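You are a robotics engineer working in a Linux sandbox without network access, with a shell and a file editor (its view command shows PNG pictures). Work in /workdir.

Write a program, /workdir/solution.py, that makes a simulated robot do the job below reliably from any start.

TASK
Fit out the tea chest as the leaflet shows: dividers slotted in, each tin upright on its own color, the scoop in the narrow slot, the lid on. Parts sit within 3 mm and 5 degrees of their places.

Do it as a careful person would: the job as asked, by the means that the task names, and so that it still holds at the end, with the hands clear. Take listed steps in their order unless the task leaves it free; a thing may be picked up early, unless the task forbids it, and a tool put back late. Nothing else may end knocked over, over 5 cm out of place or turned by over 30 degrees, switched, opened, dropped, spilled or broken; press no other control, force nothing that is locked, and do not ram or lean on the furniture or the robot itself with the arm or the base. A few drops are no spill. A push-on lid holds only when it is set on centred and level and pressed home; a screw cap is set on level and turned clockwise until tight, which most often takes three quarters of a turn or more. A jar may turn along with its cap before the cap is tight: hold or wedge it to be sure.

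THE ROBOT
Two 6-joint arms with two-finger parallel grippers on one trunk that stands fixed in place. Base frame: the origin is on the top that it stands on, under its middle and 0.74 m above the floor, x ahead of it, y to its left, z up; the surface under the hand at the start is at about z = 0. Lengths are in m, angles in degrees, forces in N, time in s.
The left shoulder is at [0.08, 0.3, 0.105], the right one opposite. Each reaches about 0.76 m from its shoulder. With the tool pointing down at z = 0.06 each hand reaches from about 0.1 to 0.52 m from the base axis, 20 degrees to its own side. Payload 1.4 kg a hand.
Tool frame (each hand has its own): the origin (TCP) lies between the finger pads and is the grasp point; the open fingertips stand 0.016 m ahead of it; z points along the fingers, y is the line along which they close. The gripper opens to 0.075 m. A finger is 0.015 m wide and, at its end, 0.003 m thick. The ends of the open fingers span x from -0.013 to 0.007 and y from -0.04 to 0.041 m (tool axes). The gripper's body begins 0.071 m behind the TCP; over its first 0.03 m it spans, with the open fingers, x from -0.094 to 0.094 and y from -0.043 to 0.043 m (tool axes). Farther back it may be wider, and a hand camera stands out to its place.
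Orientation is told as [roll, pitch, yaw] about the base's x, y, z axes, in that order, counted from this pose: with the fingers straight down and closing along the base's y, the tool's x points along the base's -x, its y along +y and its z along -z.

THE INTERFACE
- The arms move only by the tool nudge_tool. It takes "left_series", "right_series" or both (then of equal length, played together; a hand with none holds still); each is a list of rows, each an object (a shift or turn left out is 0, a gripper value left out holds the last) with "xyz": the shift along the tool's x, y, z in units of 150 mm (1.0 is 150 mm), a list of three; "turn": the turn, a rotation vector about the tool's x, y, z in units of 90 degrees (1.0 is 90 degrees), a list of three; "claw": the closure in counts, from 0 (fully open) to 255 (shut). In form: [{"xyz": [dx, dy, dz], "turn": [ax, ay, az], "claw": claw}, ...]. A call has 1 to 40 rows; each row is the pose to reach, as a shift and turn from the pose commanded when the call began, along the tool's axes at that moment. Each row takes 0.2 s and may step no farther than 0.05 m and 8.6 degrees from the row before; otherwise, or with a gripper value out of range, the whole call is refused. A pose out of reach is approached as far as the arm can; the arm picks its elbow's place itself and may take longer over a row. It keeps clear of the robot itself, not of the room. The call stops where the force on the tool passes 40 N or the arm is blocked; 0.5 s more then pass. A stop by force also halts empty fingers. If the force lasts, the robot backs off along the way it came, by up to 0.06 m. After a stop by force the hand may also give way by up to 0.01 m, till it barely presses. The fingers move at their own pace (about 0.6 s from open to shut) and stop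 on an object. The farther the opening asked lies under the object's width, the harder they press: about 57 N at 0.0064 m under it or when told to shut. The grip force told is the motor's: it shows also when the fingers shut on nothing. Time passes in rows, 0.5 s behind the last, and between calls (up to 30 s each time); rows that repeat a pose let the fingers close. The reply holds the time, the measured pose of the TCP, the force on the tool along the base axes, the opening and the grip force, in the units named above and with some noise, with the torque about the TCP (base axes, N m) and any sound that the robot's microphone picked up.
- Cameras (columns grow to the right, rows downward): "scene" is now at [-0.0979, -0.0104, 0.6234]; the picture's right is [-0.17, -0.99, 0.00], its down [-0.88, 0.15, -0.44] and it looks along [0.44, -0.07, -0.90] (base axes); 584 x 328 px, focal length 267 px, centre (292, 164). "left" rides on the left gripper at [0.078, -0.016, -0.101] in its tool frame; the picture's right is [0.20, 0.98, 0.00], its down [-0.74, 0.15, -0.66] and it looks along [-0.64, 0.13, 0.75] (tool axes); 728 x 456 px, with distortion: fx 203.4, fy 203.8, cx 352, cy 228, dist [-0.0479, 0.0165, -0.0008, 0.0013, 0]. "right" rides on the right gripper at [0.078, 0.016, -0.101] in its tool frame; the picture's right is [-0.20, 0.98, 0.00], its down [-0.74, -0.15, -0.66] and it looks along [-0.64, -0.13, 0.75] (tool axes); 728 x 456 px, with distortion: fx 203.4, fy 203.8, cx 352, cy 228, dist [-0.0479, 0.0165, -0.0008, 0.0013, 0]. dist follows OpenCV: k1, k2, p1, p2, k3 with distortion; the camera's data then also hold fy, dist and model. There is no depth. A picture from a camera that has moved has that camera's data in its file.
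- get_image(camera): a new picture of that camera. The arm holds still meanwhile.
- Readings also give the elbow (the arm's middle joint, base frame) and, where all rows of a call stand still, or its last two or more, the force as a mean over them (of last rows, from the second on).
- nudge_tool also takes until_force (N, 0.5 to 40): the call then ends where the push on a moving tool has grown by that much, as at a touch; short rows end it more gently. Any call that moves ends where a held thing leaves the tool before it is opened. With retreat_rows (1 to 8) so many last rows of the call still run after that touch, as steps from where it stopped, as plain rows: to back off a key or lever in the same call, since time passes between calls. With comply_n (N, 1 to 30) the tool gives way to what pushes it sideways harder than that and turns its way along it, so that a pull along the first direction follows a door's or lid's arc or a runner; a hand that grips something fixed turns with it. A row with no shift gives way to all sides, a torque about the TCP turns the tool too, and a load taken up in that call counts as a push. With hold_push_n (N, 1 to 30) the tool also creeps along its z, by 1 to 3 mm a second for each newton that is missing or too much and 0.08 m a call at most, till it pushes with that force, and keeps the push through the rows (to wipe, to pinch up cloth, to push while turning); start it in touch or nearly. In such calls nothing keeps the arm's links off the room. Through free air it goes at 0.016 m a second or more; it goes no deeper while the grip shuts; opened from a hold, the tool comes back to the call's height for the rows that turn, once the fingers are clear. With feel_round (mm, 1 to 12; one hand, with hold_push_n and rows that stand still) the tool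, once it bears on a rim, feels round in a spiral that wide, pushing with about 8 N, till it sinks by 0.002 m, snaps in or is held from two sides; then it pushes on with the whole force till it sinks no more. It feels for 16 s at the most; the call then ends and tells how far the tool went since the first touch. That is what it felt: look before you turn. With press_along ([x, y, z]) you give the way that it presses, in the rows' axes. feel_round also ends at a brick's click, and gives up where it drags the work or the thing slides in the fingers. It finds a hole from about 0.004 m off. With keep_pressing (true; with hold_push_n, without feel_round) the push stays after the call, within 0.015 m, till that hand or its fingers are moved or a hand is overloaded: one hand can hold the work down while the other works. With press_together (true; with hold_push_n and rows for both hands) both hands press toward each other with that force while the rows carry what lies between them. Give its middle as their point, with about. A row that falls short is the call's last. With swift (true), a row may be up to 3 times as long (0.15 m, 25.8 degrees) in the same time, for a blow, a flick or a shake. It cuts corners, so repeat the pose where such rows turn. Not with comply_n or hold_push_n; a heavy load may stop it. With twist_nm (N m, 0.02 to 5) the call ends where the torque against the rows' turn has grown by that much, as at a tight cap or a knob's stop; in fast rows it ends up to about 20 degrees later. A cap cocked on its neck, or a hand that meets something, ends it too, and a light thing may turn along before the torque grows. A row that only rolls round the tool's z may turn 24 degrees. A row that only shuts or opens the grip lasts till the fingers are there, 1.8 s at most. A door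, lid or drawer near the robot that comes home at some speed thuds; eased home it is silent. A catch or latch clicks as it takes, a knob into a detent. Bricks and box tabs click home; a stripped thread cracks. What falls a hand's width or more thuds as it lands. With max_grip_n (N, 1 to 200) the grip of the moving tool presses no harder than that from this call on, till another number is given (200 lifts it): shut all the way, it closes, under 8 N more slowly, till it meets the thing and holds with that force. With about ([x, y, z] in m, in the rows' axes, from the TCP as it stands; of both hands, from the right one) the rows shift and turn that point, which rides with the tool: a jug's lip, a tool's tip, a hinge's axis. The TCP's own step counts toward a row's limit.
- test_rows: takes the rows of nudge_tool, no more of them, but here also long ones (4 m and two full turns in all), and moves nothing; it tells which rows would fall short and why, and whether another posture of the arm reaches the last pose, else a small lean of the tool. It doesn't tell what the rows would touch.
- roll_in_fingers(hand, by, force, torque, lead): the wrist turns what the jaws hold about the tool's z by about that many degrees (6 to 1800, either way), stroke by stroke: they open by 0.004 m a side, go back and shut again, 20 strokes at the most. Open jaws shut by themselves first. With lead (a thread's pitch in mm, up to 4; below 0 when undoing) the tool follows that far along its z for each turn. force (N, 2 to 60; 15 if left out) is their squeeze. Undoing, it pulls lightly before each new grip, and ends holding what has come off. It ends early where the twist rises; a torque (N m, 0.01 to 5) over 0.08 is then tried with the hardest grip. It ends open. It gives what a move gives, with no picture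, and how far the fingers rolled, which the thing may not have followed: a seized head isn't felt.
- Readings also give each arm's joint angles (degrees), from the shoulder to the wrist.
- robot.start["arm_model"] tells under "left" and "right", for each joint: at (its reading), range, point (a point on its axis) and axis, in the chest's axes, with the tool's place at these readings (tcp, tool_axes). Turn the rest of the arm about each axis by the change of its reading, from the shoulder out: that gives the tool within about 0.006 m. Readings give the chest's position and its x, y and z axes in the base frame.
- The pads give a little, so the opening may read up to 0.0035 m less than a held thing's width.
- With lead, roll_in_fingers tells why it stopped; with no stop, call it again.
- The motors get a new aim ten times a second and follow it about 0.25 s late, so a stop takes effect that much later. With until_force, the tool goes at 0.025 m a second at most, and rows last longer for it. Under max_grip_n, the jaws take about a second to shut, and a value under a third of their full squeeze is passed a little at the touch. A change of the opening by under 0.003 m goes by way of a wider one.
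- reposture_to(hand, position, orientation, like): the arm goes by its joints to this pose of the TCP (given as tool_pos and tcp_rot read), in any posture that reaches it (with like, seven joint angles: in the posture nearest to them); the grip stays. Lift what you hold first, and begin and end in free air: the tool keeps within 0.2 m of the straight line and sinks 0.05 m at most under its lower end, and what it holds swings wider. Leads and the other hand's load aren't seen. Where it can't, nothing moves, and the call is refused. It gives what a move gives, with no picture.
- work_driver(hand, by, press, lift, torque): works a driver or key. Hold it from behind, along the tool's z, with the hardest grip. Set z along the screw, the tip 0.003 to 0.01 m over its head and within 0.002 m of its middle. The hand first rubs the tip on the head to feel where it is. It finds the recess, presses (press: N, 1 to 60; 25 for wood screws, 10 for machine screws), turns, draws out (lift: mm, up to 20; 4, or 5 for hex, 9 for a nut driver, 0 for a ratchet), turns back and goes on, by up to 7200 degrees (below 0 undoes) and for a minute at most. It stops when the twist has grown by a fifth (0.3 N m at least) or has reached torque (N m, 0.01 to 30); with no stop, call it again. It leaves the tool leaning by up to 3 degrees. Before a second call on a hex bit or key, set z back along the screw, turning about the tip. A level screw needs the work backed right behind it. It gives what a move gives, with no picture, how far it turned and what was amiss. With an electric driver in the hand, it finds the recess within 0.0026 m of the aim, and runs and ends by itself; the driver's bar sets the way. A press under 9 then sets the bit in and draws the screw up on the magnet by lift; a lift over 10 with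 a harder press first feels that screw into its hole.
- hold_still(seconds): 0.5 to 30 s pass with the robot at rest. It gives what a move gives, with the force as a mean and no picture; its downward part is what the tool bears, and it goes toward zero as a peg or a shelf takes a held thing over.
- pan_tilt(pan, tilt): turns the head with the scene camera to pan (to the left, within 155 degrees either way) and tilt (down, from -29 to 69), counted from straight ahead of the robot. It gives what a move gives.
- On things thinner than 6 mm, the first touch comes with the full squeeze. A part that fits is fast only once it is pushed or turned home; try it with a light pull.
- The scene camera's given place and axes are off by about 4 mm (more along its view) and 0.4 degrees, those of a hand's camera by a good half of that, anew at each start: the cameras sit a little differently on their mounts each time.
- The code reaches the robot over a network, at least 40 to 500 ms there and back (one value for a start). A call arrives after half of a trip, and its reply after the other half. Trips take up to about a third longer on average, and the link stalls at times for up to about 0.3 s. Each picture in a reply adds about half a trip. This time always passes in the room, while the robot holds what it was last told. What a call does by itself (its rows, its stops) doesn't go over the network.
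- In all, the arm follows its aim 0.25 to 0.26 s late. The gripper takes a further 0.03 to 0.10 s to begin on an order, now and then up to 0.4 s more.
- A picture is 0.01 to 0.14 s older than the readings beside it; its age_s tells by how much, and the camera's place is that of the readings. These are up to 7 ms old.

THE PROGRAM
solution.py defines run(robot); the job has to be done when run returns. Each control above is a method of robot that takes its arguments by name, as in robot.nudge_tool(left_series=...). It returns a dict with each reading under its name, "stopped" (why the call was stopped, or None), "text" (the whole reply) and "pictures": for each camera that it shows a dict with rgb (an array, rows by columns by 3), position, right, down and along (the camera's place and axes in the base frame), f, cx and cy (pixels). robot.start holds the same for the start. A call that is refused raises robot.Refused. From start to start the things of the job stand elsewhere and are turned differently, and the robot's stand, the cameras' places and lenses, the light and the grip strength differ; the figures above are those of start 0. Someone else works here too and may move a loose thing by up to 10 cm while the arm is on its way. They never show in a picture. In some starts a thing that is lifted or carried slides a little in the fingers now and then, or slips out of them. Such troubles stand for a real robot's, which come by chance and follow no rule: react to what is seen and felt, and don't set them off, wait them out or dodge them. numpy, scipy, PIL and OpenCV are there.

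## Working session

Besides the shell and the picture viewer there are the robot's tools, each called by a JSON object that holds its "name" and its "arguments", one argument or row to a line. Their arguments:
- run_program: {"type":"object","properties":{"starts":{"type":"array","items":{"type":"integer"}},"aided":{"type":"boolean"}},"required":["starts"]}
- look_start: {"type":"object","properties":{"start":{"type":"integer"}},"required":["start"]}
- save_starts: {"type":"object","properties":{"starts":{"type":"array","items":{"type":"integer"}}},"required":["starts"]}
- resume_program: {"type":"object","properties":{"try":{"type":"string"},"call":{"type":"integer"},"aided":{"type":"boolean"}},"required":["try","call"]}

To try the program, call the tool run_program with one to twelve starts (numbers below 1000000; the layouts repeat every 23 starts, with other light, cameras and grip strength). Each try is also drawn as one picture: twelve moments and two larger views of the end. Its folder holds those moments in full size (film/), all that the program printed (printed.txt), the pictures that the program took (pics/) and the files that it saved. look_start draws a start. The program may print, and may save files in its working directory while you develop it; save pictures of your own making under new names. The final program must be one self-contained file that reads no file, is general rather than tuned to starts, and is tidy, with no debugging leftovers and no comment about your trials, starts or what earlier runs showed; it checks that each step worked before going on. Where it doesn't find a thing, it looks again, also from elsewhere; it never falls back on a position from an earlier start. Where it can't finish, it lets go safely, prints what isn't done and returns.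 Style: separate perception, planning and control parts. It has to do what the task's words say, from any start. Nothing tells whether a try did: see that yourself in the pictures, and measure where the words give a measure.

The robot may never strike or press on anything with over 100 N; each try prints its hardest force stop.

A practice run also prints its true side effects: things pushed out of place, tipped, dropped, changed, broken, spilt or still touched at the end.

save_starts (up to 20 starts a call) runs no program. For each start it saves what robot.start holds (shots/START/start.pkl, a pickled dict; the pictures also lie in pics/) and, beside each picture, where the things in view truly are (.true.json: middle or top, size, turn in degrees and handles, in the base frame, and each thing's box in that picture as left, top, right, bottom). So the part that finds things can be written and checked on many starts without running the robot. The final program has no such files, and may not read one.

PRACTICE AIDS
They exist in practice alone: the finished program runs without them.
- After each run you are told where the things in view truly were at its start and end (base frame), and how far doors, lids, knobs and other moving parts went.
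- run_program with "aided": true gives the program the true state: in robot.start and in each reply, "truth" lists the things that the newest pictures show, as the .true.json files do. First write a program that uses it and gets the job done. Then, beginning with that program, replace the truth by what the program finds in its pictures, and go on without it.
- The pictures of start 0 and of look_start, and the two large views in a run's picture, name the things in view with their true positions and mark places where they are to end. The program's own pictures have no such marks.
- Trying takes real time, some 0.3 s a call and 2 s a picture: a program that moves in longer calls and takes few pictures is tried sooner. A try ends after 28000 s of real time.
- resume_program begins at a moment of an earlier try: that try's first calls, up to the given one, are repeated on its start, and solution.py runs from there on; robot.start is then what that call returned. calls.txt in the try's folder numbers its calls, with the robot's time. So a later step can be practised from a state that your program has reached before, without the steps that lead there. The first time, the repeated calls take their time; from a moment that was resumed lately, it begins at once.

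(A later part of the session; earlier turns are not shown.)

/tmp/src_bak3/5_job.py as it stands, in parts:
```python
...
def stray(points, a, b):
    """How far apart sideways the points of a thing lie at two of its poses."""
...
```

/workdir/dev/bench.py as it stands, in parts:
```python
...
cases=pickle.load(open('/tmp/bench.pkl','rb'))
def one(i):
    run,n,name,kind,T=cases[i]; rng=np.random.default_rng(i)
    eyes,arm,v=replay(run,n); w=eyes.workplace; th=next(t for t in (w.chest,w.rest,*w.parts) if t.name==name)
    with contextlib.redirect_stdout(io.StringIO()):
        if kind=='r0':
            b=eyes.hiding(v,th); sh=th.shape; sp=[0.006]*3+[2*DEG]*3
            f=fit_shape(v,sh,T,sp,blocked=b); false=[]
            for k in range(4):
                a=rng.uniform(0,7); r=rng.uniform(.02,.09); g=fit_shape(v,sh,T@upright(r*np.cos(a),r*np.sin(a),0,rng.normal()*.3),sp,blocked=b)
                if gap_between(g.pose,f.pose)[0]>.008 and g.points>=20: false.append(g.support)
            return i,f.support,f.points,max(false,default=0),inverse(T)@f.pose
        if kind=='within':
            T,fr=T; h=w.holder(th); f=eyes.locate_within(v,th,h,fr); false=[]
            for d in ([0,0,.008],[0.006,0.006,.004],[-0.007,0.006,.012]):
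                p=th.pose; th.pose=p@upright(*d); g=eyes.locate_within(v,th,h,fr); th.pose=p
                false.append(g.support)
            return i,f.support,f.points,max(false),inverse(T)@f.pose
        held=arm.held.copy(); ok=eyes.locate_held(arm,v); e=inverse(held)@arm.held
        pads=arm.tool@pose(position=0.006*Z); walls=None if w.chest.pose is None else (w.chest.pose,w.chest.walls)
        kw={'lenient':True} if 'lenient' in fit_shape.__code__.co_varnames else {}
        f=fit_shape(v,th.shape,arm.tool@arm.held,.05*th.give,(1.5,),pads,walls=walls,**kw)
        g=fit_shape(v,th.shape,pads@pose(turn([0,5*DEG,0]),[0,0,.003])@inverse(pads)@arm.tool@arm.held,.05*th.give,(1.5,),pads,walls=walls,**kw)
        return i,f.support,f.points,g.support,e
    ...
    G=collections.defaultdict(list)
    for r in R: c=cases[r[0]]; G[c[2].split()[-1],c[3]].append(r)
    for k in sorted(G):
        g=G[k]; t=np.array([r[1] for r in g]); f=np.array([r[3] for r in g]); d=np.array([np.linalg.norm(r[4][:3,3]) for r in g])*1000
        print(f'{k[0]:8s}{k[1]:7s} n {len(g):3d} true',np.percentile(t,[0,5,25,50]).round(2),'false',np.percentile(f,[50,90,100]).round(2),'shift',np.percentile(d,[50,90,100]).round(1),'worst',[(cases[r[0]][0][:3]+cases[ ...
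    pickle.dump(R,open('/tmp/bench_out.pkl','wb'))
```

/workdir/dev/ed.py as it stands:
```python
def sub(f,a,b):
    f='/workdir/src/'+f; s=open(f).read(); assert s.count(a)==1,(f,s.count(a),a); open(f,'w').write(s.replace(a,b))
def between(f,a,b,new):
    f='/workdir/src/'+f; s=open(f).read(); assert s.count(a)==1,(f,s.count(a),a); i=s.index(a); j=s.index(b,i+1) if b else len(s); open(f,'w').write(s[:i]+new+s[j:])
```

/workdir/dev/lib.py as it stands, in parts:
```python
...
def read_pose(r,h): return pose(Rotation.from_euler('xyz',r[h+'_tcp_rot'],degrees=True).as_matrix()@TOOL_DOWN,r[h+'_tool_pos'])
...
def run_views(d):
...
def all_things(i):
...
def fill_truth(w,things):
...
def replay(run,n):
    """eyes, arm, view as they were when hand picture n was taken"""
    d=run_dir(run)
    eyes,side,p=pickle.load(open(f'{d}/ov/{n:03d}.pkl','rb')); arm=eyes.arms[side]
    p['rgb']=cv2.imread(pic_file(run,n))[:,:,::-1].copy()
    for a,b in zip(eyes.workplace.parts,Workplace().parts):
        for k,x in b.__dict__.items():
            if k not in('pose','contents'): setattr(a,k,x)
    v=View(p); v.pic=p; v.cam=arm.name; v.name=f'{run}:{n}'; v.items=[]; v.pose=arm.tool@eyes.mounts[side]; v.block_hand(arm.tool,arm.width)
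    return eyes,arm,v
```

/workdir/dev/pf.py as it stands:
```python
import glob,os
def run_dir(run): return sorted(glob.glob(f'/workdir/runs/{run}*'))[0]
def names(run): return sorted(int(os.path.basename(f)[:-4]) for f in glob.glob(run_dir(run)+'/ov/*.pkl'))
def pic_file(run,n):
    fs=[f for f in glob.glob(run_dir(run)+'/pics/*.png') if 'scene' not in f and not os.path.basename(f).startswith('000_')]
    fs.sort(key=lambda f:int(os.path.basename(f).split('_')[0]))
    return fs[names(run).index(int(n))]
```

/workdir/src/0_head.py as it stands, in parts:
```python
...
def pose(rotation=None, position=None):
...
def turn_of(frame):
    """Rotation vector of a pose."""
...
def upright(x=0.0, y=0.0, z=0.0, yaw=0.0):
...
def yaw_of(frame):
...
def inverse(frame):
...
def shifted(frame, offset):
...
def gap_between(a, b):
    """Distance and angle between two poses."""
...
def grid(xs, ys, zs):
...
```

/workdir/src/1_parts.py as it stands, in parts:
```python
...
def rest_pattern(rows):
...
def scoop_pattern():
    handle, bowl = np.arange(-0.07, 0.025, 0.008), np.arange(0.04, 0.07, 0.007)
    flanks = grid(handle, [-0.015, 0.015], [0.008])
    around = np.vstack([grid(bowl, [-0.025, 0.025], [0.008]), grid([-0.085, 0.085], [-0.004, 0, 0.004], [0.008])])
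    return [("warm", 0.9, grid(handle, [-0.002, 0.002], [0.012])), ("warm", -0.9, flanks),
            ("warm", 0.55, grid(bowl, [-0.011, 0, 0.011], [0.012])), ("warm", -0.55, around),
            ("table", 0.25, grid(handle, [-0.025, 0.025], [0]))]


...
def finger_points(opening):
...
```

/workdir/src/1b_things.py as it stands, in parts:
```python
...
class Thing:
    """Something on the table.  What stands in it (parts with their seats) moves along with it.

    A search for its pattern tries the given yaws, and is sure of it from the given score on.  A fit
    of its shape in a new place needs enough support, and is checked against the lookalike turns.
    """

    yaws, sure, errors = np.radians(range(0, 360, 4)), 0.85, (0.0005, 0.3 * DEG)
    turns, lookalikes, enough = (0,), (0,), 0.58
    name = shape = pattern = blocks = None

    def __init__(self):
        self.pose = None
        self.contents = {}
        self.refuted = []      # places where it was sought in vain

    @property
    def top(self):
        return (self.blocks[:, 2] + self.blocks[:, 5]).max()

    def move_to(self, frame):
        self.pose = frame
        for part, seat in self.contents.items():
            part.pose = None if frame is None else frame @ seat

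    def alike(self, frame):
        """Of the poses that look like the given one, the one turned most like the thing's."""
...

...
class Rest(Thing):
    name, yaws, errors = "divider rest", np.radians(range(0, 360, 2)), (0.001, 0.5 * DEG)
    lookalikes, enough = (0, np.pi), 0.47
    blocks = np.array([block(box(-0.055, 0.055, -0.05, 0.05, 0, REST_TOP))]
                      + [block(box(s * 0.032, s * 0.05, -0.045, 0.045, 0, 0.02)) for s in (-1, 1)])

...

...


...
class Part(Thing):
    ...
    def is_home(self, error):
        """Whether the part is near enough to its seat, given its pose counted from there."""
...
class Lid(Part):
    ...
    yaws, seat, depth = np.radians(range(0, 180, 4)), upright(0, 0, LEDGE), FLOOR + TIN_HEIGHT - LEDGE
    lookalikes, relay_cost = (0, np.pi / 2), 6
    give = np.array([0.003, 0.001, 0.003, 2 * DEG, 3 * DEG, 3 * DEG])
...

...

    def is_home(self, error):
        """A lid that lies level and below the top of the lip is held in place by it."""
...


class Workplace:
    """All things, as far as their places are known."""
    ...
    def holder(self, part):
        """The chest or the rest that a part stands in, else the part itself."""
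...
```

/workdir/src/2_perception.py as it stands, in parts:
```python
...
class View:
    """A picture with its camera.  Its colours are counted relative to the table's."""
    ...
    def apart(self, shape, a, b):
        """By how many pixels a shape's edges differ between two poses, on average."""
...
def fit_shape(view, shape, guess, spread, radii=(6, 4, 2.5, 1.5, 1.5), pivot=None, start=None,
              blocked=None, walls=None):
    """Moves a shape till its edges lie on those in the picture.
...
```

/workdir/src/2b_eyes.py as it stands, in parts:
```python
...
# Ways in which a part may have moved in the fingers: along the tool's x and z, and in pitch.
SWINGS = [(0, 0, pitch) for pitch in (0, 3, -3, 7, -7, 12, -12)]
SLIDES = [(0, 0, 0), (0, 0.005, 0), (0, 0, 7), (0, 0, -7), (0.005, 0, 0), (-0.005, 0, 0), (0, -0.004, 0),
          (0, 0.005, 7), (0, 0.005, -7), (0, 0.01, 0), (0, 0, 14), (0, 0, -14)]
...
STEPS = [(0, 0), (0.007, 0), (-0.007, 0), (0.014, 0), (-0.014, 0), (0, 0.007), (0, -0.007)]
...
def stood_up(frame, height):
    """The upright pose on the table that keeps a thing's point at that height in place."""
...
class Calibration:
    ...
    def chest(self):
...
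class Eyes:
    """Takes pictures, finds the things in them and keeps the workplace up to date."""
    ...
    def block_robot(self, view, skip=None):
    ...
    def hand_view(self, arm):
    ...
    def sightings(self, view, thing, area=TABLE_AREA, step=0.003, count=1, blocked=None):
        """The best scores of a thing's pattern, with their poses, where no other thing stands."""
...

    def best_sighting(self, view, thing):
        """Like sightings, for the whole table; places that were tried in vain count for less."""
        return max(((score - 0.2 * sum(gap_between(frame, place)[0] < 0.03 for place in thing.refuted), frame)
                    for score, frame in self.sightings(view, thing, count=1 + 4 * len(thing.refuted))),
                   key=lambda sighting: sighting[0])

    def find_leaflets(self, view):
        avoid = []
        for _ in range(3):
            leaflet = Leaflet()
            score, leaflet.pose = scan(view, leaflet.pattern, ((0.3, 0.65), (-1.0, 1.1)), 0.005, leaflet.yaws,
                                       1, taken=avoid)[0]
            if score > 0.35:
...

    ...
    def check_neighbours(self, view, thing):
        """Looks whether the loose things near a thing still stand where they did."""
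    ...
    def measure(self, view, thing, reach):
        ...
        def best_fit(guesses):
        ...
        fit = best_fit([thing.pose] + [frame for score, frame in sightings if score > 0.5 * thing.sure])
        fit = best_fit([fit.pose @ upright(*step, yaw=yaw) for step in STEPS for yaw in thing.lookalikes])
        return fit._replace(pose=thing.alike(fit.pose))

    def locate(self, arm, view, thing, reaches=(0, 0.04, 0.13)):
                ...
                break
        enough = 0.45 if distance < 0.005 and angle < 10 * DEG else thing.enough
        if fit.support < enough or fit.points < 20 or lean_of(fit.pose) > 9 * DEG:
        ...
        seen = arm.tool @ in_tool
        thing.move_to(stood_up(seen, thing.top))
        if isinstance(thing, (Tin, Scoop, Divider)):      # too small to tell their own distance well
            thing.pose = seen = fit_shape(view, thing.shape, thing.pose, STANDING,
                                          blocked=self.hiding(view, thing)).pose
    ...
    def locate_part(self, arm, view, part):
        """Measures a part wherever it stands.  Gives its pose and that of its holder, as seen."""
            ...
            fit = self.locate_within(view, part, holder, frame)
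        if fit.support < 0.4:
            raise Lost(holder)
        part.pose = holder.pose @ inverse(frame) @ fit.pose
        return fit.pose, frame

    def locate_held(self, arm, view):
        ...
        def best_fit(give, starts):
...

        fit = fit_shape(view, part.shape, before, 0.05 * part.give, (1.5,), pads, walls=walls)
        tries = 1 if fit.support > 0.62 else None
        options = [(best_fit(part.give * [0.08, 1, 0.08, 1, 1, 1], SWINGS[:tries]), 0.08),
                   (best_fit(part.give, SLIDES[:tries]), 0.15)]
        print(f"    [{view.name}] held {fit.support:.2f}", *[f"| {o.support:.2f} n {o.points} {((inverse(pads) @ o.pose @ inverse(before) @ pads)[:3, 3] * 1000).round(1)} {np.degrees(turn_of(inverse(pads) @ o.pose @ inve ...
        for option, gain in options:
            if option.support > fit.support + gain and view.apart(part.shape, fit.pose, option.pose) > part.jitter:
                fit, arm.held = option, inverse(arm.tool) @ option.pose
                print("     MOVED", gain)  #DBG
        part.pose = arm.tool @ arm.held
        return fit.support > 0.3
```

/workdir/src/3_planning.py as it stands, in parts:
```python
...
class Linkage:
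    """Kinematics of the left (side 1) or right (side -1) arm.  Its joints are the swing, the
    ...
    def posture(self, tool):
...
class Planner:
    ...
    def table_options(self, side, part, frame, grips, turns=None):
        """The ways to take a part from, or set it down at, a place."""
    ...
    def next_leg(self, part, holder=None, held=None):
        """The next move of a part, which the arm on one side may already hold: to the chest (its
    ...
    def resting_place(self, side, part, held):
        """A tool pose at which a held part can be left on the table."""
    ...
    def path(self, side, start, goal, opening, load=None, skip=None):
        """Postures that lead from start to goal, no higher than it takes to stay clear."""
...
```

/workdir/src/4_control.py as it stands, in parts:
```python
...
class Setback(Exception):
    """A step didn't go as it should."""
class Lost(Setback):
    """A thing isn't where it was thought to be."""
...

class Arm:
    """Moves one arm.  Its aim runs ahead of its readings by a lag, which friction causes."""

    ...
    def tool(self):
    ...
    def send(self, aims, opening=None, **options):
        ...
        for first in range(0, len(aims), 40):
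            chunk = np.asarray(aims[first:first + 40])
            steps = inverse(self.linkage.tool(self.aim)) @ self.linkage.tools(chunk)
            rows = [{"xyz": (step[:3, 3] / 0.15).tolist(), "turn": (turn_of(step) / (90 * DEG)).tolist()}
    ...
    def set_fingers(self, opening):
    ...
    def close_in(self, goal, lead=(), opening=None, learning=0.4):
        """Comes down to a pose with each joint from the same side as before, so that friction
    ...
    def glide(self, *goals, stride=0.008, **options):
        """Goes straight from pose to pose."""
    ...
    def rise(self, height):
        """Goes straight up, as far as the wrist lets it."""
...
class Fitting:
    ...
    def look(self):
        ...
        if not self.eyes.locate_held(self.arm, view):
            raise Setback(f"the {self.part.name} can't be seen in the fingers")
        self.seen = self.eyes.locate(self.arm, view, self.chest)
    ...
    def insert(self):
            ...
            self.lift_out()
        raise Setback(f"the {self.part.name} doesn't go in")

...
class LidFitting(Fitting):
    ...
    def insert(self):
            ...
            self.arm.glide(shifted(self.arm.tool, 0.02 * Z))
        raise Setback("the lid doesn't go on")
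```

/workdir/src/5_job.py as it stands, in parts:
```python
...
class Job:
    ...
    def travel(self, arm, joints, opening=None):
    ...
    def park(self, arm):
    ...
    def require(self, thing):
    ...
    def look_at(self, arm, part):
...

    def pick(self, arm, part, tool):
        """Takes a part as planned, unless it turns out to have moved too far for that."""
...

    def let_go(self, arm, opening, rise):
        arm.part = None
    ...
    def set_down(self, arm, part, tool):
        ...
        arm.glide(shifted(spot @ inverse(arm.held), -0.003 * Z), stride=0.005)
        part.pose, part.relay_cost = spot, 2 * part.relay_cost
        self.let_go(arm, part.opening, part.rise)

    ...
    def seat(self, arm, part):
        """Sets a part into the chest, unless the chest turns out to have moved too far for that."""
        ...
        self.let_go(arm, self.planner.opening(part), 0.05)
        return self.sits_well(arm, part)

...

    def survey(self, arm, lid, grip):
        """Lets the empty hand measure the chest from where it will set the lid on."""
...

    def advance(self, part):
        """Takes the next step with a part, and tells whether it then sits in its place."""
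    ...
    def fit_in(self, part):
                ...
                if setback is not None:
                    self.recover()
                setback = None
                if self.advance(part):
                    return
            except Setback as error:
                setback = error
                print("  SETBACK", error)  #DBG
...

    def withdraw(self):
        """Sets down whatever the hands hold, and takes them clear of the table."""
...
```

```bash
cd /workdir/dev; cat > t21.py <<'E'
from lib import *
import multiprocessing as mp
class A: pass
def pat(kind):
    if kind==0: return scoop_pattern()
    handle, bowl = np.arange(-0.07, 0.012, 0.008), np.arange(0.028, 0.07, 0.008)
    flanks = grid(handle, [-0.015, 0.015], [0.008])
    around = np.vstack([grid(bowl, [-0.025, 0.025], [0.008]), grid([-0.085, 0.085], [-0.004, 0, 0.004], [0.008])])
    a,b={1:(.9,.55),2:(.75,.7),3:(.75,.7),4:(.75,.7)}[kind]; z=.012 if kind<3 else .014
    P=[("warm", a, grid(handle, [-0.002, 0.002], [z])), ("warm", -a, flanks),
            ("warm", b, grid(bowl, [-0.011, 0, 0.011], [z])), ("warm", -b, around),
            ("table", 0.25, grid(handle, [-0.025, 0.025], [0]))]
    if kind==4: P[-1]=("table", 0.25, np.vstack([grid(handle, [-0.025, 0.025], [0]),grid(bowl, [-0.033, 0.033], [0])])); P+=[("bright",.2,grid(handle, [0], [z])),("bright",-.2,flanks)]
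    return P
def one(d):
    i=int(d.split('start')[1])%23; vs=run_views(d)
    truth=Workplace(); fill_truth(truth,all_things(i))
    w=Workplace(); e=Eyes.__new__(Eyes); e.workplace=w; e.arms={}
    for s,h in((1,'left'),(-1,'right')):
        a=A(); a.linkage=Linkage(s); a.joints=a.linkage.posture(read_pose(vs[0].state,h)); a.width=.075; a.part=None; e.arms[s]=a
    for v in vs: e.block_robot(v)
    e.find_leaflets(vs[0]); out=[]
    for th,tr in zip([w.chest,w.lid,w.rest,*w.tins],[truth.chest,truth.lid,truth.rest,*truth.tins]): th.move_to(tr.pose)
    th,tr=w.scoop,truth.scoop
    for kind in range(5):
        th.pattern=pat(kind); g=b=0
        for v in vs:
            for s,T in e.sightings(v,th,count=5):
                if np.linalg.norm(T[:2,3]-tr.pose[:2,3])<.03 and np.cos(yaw_of(T)-yaw_of(tr.pose))>.95: g=max(g,s)
                else: b=max(b,s)
        out.append((g,b))
    return out
with mp.Pool(2) as P: R=np.array(P.map(one,sorted(glob.glob('/workdir/runs/009_*')+glob.glob('/workdir/runs/010_*'))))
for k in range(5): print(k,'true',np.percentile(R[:,k,0],[0,10,50]).round(2),'false',np.percentile(R[:,k,1],[50,90,100]).round(2),'margin',np.percentile(R[:,k,0]-R[:,k,1],[0,10,50]).round(2))
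E
export OMP_NUM_THREADS=1 OPENBLAS_NUM_THREADS=1; time python t21.py
```

```text
0 true [0.   0.65 1.03] false [0.81 0.86 0.9 ] margin [-0.9  -0.09  0.23]
1 true [0.   0.65 1.03] false [0.8  0.86 0.88] margin [-0.88 -0.08  0.26]
2 true [0.   0.67 1.05] false [0.8  0.88 0.95] margin [-0.95 -0.08  0.23]
3 true [0.   0.68 1.04] false [0.8  0.88 0.96] margin [-0.96 -0.08  0.24]
4 true [0.   0.72 1.07] false [0.79 0.84 0.96] margin [-0.89 -0.02  0.28]
real	2m59.318s
user	5m11.451s
sys	0m23.347s
```

```bash
cd /workdir; python - <<'E'
import sys; sys.path.insert(0,'dev')
from ed import *
sub('1_parts.py','np.arange(-0.07, 0.025, 0.008), np.arange(0.04, 0.07, 0.007)','np.arange(-0.07, 0.012, 0.008), np.arange(0.028, 0.07, 0.008)')
# things
sub('1b_things.py','''    of its shape in a new place needs enough support, and is checked against the lookalike turns.
''','''    of its shape in a new place needs enough support, and is checked against its lookalike poses.
''')
sub('1b_things.py','turns, lookalikes, enough = (0,), (0,), 0.58','turns, lookalikes, enough = (0,), [], 0.55')
sub('1b_things.py','''        self.refuted = []      # places where it was sought in vain
''','''        self.measured = None      # where a hand's camera last found it
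        self.refuted = []      # places where it was sought in vain since then
''')
sub('1b_things.py','''    lookalikes, enough = (0, np.pi), 0.47
''','''    enough = 0.5
''')
sub('1b_things.py','''    @property
    def pattern(self):
        return rest_pattern(''','''    @property
    def lookalikes(self):
        """It looks much the same when turned about the middle of what stands in it."""
        rows = [seat[1, 3] for seat in self.contents.values()]
        return [upright(0, min(rows) + max(rows), 0, np.pi)] if rows else []

    @property
    def pattern(self):
        return rest_pattern(''')
sub('1b_things.py','lookalikes, relay_cost = (0, np.pi / 2), 6','lookalikes, relay_cost = [upright(yaw=np.pi / 2)], 6')
# eyes
between('2b_eyes.py','    def best_sighting(','    def find_leaflets(','''    def best_sighting(self, view, thing):
        """Like sightings, for the whole table.  Places near the thing's last one count for more,
        and those that were tried in vain for less."""
        def weighed(score, frame):
            if thing.measured is not None and gap_between(frame, thing.measured)[0] < 0.13:
                score += 0.2
            return score - 0.12 * sum(gap_between(frame, place)[0] < 0.03 for place in thing.refuted), frame

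        sightings = self.sightings(view, thing, count=3 + 4 * len(thing.refuted))
        return max((weighed(*sighting) for sighting in sightings), key=lambda sighting: sighting[0])

''')
sub('2b_eyes.py','''        fit = best_fit([fit.pose @ upright(*step, yaw=yaw) for step in STEPS for yaw in thing.lookalikes])
''','''        fit = best_fit([fit.pose @ other @ upright(*step) for step in STEPS for other in (upright(), *thing.lookalikes)])
''')
sub('2b_eyes.py','enough = 0.45 if distance','enough = 0.38 if distance')
sub('2b_eyes.py','''        thing.move_to(stood_up(seen, thing.top))
''','''        thing.move_to(stood_up(seen, thing.top))
        thing.measured, thing.refuted = thing.pose, []
''')
sub('2b_eyes.py','''        if fit.support < 0.4:
            raise Lost(holder)
        part.pose = holder.pose @ inverse(frame) @ fit.pose
''','''        if fit.support < 0.35:
            raise Lost(part)
        part.pose, part.refuted = holder.pose @ inverse(frame) @ fit.pose, []
''')
between('2b_eyes.py','        fit = fit_shape(view, part.shape, before, 0.05',None,'''        fit = fit_shape(view, part.shape, before, 0.05 * part.give, (1.5,), pads, walls=walls)
        tries = 1 if fit.support > 0.7 else 12 if fit.support > 0.35 else None
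        options = [(best_fit(part.give * [0.08, 1, 0.08, 1, 1, 1], SWINGS[:tries]), 1),
                   (best_fit(part.give, SLIDES[:tries]), 1.6)]
        print(f"    [{view.name}] held {fit.support:.2f} n {fit.points}", *[f"| {o.support:.2f} n {o.points} {((inverse(pads) @ o.pose @ inverse(before) @ pads)[:3, 3] * 1000).round(1)} {np.degrees(turn_of(inverse(pads) @ o.pose @ inverse(before) @ pads)).round(1)}" for o, _ in options])  #DBG
        for option, doubt in options:
            if option.points > fit.points + 9 * doubt and option.support > fit.support + 0.1 * doubt \\
                    and view.apart(part.shape, fit.pose, option.pose) > part.jitter * doubt:
                fit, arm.held = option, inverse(arm.tool) @ option.pose
                print("     MOVED", doubt)  #DBG
        part.pose = arm.tool @ arm.held
        return fit.support > 0.25
''')
sub('2b_eyes.py','for pitch in (0, 3, -3, 7, -7, 12, -12)]','for pitch in (0, 3, -3, 7, -7, 12, -12, 18, -18, 25, -25, 33, -33, 42, -42)]')
# control
sub('4_control.py','''class Arm:
''','''class BadGrip(Setback):
    """The part in the hand had better be taken anew."""


class Arm:
''')
sub('4_control.py','''            chunk = np.asarray(aims[first:first + 40])
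''','''            chunk = np.clip(aims[first:first + 40], self.linkage.LOW + DEG, self.linkage.HIGH - DEG)
''')
sub('4_control.py','''raise Setback(f"the {self.part.name} can't be seen''','''raise BadGrip(f"the {self.part.name} can't be seen''')
sub('4_control.py','''raise Setback(f"the {self.part.name} doesn't go in")''','''raise BadGrip(f"the {self.part.name} doesn't go in")''')
sub('4_control.py','''raise Setback("the lid doesn't go on")''','''raise BadGrip("the lid doesn't go on")''')
# job
between('5_job.py','    def pick(self','    def let_go(','''    def approach(self, arm, part, tool):
        """Comes over a part with open fingers, and measures it and its neighbours."""
        self.travel(arm, arm.linkage.posture(shifted(tool, part.rise * Z)), self.planner.opening(part))
        view = self.eyes.hand_view(arm)
        seen = self.eyes.locate_part(arm, view, part)
        self.eyes.check_neighbours(view, self.workplace.holder(part))
        return seen

    def pick(self, arm, part, grip):
        opening = self.planner.opening(part)
        for _ in range(3):
            arm.close_in(shifted(part.pose @ grip, 0.025 * Z))
            self.look_at(arm, part)
            if stray(finger_points(opening)[:16], arm.tool, part.pose @ grip) < 0.15 * (opening - part.width) + 0.0005:
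                break
        arm.glide(part.pose @ grip)
        arm.set_fingers(0)
        if not part.width - 0.004 < arm.width < part.width + 0.003:
            raise Setback(f"the fingers missed the {part.name}")
        try:
            arm.held = inverse(arm.tool) @ self.look_at(arm, part)[0]
        except Lost:
            arm.held = inverse(grip)
        arm.part = part
        d = arm.held @ grip  #DBG
        print("  width", arm.width, "held vs plan", (d[:3, 3] * 1000).round(1), np.degrees(turn_of(d)).round(1), np.degrees(arm.joints).round())  #DBG
        arm.glide(shifted(arm.tool, part.rise * Z))
        self.workplace.holder(part).contents.pop(part, None)

''')
E
grep -n "look_at" src/5_job.py
```

```text
91:    def look_at(self, arm, part):
106:            self.look_at(arm, part)
114:            arm.held = inverse(arm.tool) @ self.look_at(arm, part)[0]
172:        seen, chest = self.look_at(arm, part)
```

```bash
cd /workdir; python - <<'E'
import sys; sys.path.insert(0,'dev')
from ed import *
sub('5_job.py','''        arm.glide(shifted(arm.tool, part.rise * Z))
        self.workplace.holder(part).contents.pop(part, None)
''','''        contents = self.workplace.holder(part).contents
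        try:
            arm.glide(shifted(arm.tool, part.rise * Z))
        finally:
            if not arm.is_empty:      # else it has sunk back to where it stood
                contents.pop(part, None)
''')
sub('5_job.py','''        part.pose, part.relay_cost = spot, 2 * part.relay_cost
''','''        part.pose, part.measured, part.relay_cost = spot, spot, 2 * part.relay_cost
''')
between('5_job.py','        return self.sits_well(arm, part)','    def survey(','''        return self.sits_well(part, *self.look_at(arm, part))

    def sits_well(self, part, seen, chest):
        if part not in self.chest.contents:
            return False
        error = inverse(chest @ self.chest.contents[part]) @ seen
        print("  PLACED", (error[:3, 3] * 1000).round(2), np.degrees(turn_of(error)).round(2))  #DBG
        return part.is_home(error)

''')
between('5_job.py','    def advance(','    def withdraw(','''    def fetch(self, part):
        """Takes a part, unless it has moved too far for the plan.  Tells whether it turns out to
        sit in its place already."""
        self.require(self.workplace.holder(part))
        leg = self.planner.next_leg(part)
        arm, before, grip = self.arms[leg.side], part.pose, inverse(part.pose) @ leg.start
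        if isinstance(part, Lid) and leg.end is None and part not in self.chest.contents:
            self.survey(arm, part, grip)
        if self.sits_well(part, *self.approach(arm, part, leg.start)):
            return True
        distance, angle = gap_between(before, part.pose)
        cost = self.planner.table_options(arm.side, part, part.pose, grip[None], (0,))[0].cost
        if distance < 0.025 and angle < 15 * DEG and np.isfinite(cost):
            self.pick(arm, part, grip)
        return False

    def advance(self, part):
        """Takes the next step with a part, and tells whether it then sits in its place."""
        self.require(self.chest)
        arm = next((arm for arm in self.arms.values() if arm.part is part), None)
        if arm is None:
            return self.fetch(part)
        leg = self.planner.next_leg(part, arm.side, arm.held)
        if leg.end is None:
            return self.seat(arm, part)
        self.set_down(arm, part, leg.end)
        return False

    # ---- setbacks

    def forget(self, thing):
        """Gives up a thing's place.  For a part in the chest or the rest, theirs is doubted first."""
        holder = self.workplace.holder(thing)
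        thing.refuted.append(thing.pose)
        if len(thing.refuted) < 3:
            holder.move_to(None)
        else:
            holder.contents.pop(thing, None)
            thing.move_to(None)

    def recover(self, unload):
        """Brings the hands up to a safe height, and if asked sets down what they hold."""
        for arm in self.arms.values():
            if arm.part is not None and arm.is_empty:
                part, arm.part = arm.part, None
                if self.workplace.holder(part) is part:
                    part.pose = part.measured = stood_up(arm.tool @ arm.held, 0)
            if arm.tool[2, 3] < 0.12:
                if arm.part is None:
                    arm.set_fingers(min(arm.width + RELEASE, arm.OPEN))
                arm.rise(0.125 - arm.tool[2, 3])
            if unload and arm.part is not None:
                self.set_down(arm, arm.part, self.planner.resting_place(arm.side, arm.part, arm.held))

    def fit_in(self, part):
        setback = None
        for _ in range(20):
            try:
                if setback is not None:
                    self.recover(isinstance(setback, BadGrip))
                setback = None
                if self.advance(part):
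                    return
            except Setback as error:
                setback = error
                print("  SETBACK", error)  #DBG
                if isinstance(error, Lost):
                    self.forget(error.thing)
        raise setback or Setback(f"the {part.name} doesn't sit in its place")

''')
sub('5_job.py','''                self.recover()
                for arm in self.arms.values():
                    if arm.part is not None:
                        self.set_down(arm, arm.part, self.planner.resting_place(arm.side, arm.part, arm.held))
                    self.park(arm)
''','''                self.recover(True)
                for arm in self.arms.values():
                    self.park(arm)
''')
s=open('dev/lib.py').read()
s=s.replace("    v=View(p); v.pic=p; v.cam=arm.name; v.name=f'{run}:{n}'","    w=eyes.workplace\n    for a in (w.chest,w.rest,*w.parts): a.__dict__.setdefault('measured',None)\n    v=View(p); v.pic=p; v.cam=arm.name; v.name=f'{run}:{n}'").replace("not in('pose','contents')","not in('pose','contents','measured','refuted')")
open('dev/lib.py','w').write(s)
s=open('dev/bench.py').read()
s=s.replace("    pickle.dump(R,","    for r in R:\n        c=cases[r[0]]\n        if c[3]=='held' and gap_between(r[4],upright())[0]>1e-6: print('moved',c[:3],round(r[1],2),(r[4][:3,3]*1000).round(1),np.degrees(turn_of(r[4])).round(1))\n    pickle.dump(R,")
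open('dev/bench.py','w').write(s)
E
cd dev; export OMP_NUM_THREADS=1 OPENBLAS_NUM_THREADS=1; python bench.py | cut -c1-190
```

```text
chest   r0      n 179 true [0.   0.58 0.74 0.8 ] false [0.16 0.26 0.66] shift [0. 0. 3.] worst [('0209', 294), ('0205', 73), ('0201', 36)]
divider held    n  84 true [0.43 0.47 0.56 0.83] false [0.53 0.59 0.76] shift [0.  0.  2.7] worst [('0262', 84), ('0262', 98), ('0262', 91)]
divider within  n 117 true [0.56 0.62 0.73 0.82] false [0.61 0.85 0.99] shift [0.2 0.7 1.2] worst [('0264', 30), ('0264', 107), ('0264', 32)]
lid     r0      n  11 true [0.86 0.87 0.9  0.93] false [0.24 0.47 0.47] shift [0. 0. 0.] worst [('0209', 70), ('0209', 96), ('0209', 121)]
rest    r0      n  74 true [0.53 0.59 0.71 0.79] false [0.18 0.29 0.6 ] shift [0.  0.2 1.8] worst [('0264', 124), ('02013', 50), ('02013', 45)]
scoop   held    n  12 true [0.39 0.47 0.58 0.61] false [0.42 0.46 0.51] shift [6.1 6.4 6.5] worst [('0261', 592), ('0261', 576), ('0261', 626)]
scoop   r0      n   6 true [0.4  0.44 0.64 0.91] false [0.   0.08 0.16] shift [4.1 5.3 5.6] worst [('02159', 326), ('02159', 309), ('0261', 558)]
tin     held    n  66 true [0.38 0.49 0.64 0.72] false [0.29 0.44 0.48] shift [0. 0. 0.] worst [('0263', 236), ('0261', 462), ('0261', 460)]
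tin     r0      n  62 true [0.63 0.7  0.75 0.81] false [0.   0.21 0.33] shift [0.1 0.3 0.8] worst [('0263', 111), ('0261', 426), ('0263', 108)]
tin     within  n  35 true [0.   0.45 0.55 0.69] false [0.27 0.36 0.42] shift [1.  1.9 2.7] worst [('0261', 285), ('0263', 275), ('0263', 247)]
moved ('026_start1', 572, 'scoop') 0.59 [ 6.1  0.2 -1.5] [-0.1  2.  -0. ]
moved ('026_start1', 576, 'scoop') 0.54 [ 6.4  0.2 -0.8] [ 0.  -0.6 -0. ]
moved ('026_start1', 580, 'scoop') 0.66 [ 6.3  0.2 -0.8] [-0.1  1.4  0. ]
moved ('026_start1', 584, 'scoop') 0.63 [ 6.3  0.2 -1.4] [-0.   1.1  0. ]
moved ('026_start1', 588, 'scoop') 0.59 [ 4.3  0.2 -1.4] [-0.  1.  0.]
moved ('026_start1', 592, 'scoop') 0.39 [-0.8 -0.   1.1] [-0.5 12.   0. ]
moved ('026_start1', 596, 'scoop') 0.65 [ 4.7  0.2 -2.5] [-0.   0.1  0. ]
moved ('026_start1', 598, 'scoop') 0.67 [ 5.5  0.2 -2.1] [ 0.1 -3.4  0. ]
moved ('026_start1', 626, 'scoop') 0.56 [ 0.9  0.  -0.1] [-0.   1.7  0. ]
moved ('026_start1', 628, 'scoop') 0.6 [ 0.4  0.  -0.2] [-0.   1.8  0. ]
moved ('026_start1', 632, 'scoop') 0.65 [ 5.9  0.2 -2.6] [-0.   0.2  0. ]
moved ('026_start1', 634, 'scoop') 0.65 [ 5.9  0.1 -2.7] [-0.   0.1  0. ]
moved ('026_start2', 63, 'long divider') 0.54 [-0.8  0.  -0.1] [ 0.   1.6 -0. ]
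moved ('026_start3', 87, 'second short divider') 0.99 [-2.   0.   1.7] [-0.   4.5 -0. ]
```

```bash
cd /workdir; ls; ls src dev; wc -l src/*.py; cat solution.py
```

```text
dev
pics
runs
shots
solution.py
src
start0
view
dev:
__pycache__
bench.py
bench_make.py
cal.py
cal2.py
cal_chest.py
cal_finger.py
cal_scoop.py
cal_tin.py
chest.pkl
col.py
debug.py
ed.py
harness.py
kin.py
lib.py
mask_r.npy
mont.py
ov.py
p.sh
pf.py
plot.py
probe.py
scoop_views.py
t1.py
t10.py
t11.py
t12.py
t13.py
t14.py
t15.py
t16.py
t17.py
t18.py
t19.py
t2.py
t20.py
t21.py
t3.py
t4.py
t5.py
t6.py
t7.py
t8.py
t9.py
vis.py
x1.py
x2.py
x3.py
x4.py
x5.py
x6.py
x7.py
zoom.py

src:
0_head.py
1_parts.py
1b_things.py
2_perception.py
2b_eyes.py
3_planning.py
4_control.py
5_job.py
   108 src/0_head.py
   331 src/1_parts.py
   208 src/1b_things.py
   252 src/2_perception.py
   282 src/2b_eyes.py
   283 src/3_planning.py
   330 src/4_control.py
   284 src/5_job.py
  2078 total
import sys; sys.path.insert(0,'/workdir/dev')
import debug, x7
def run(robot): debug.go(robot, x7.main)
```

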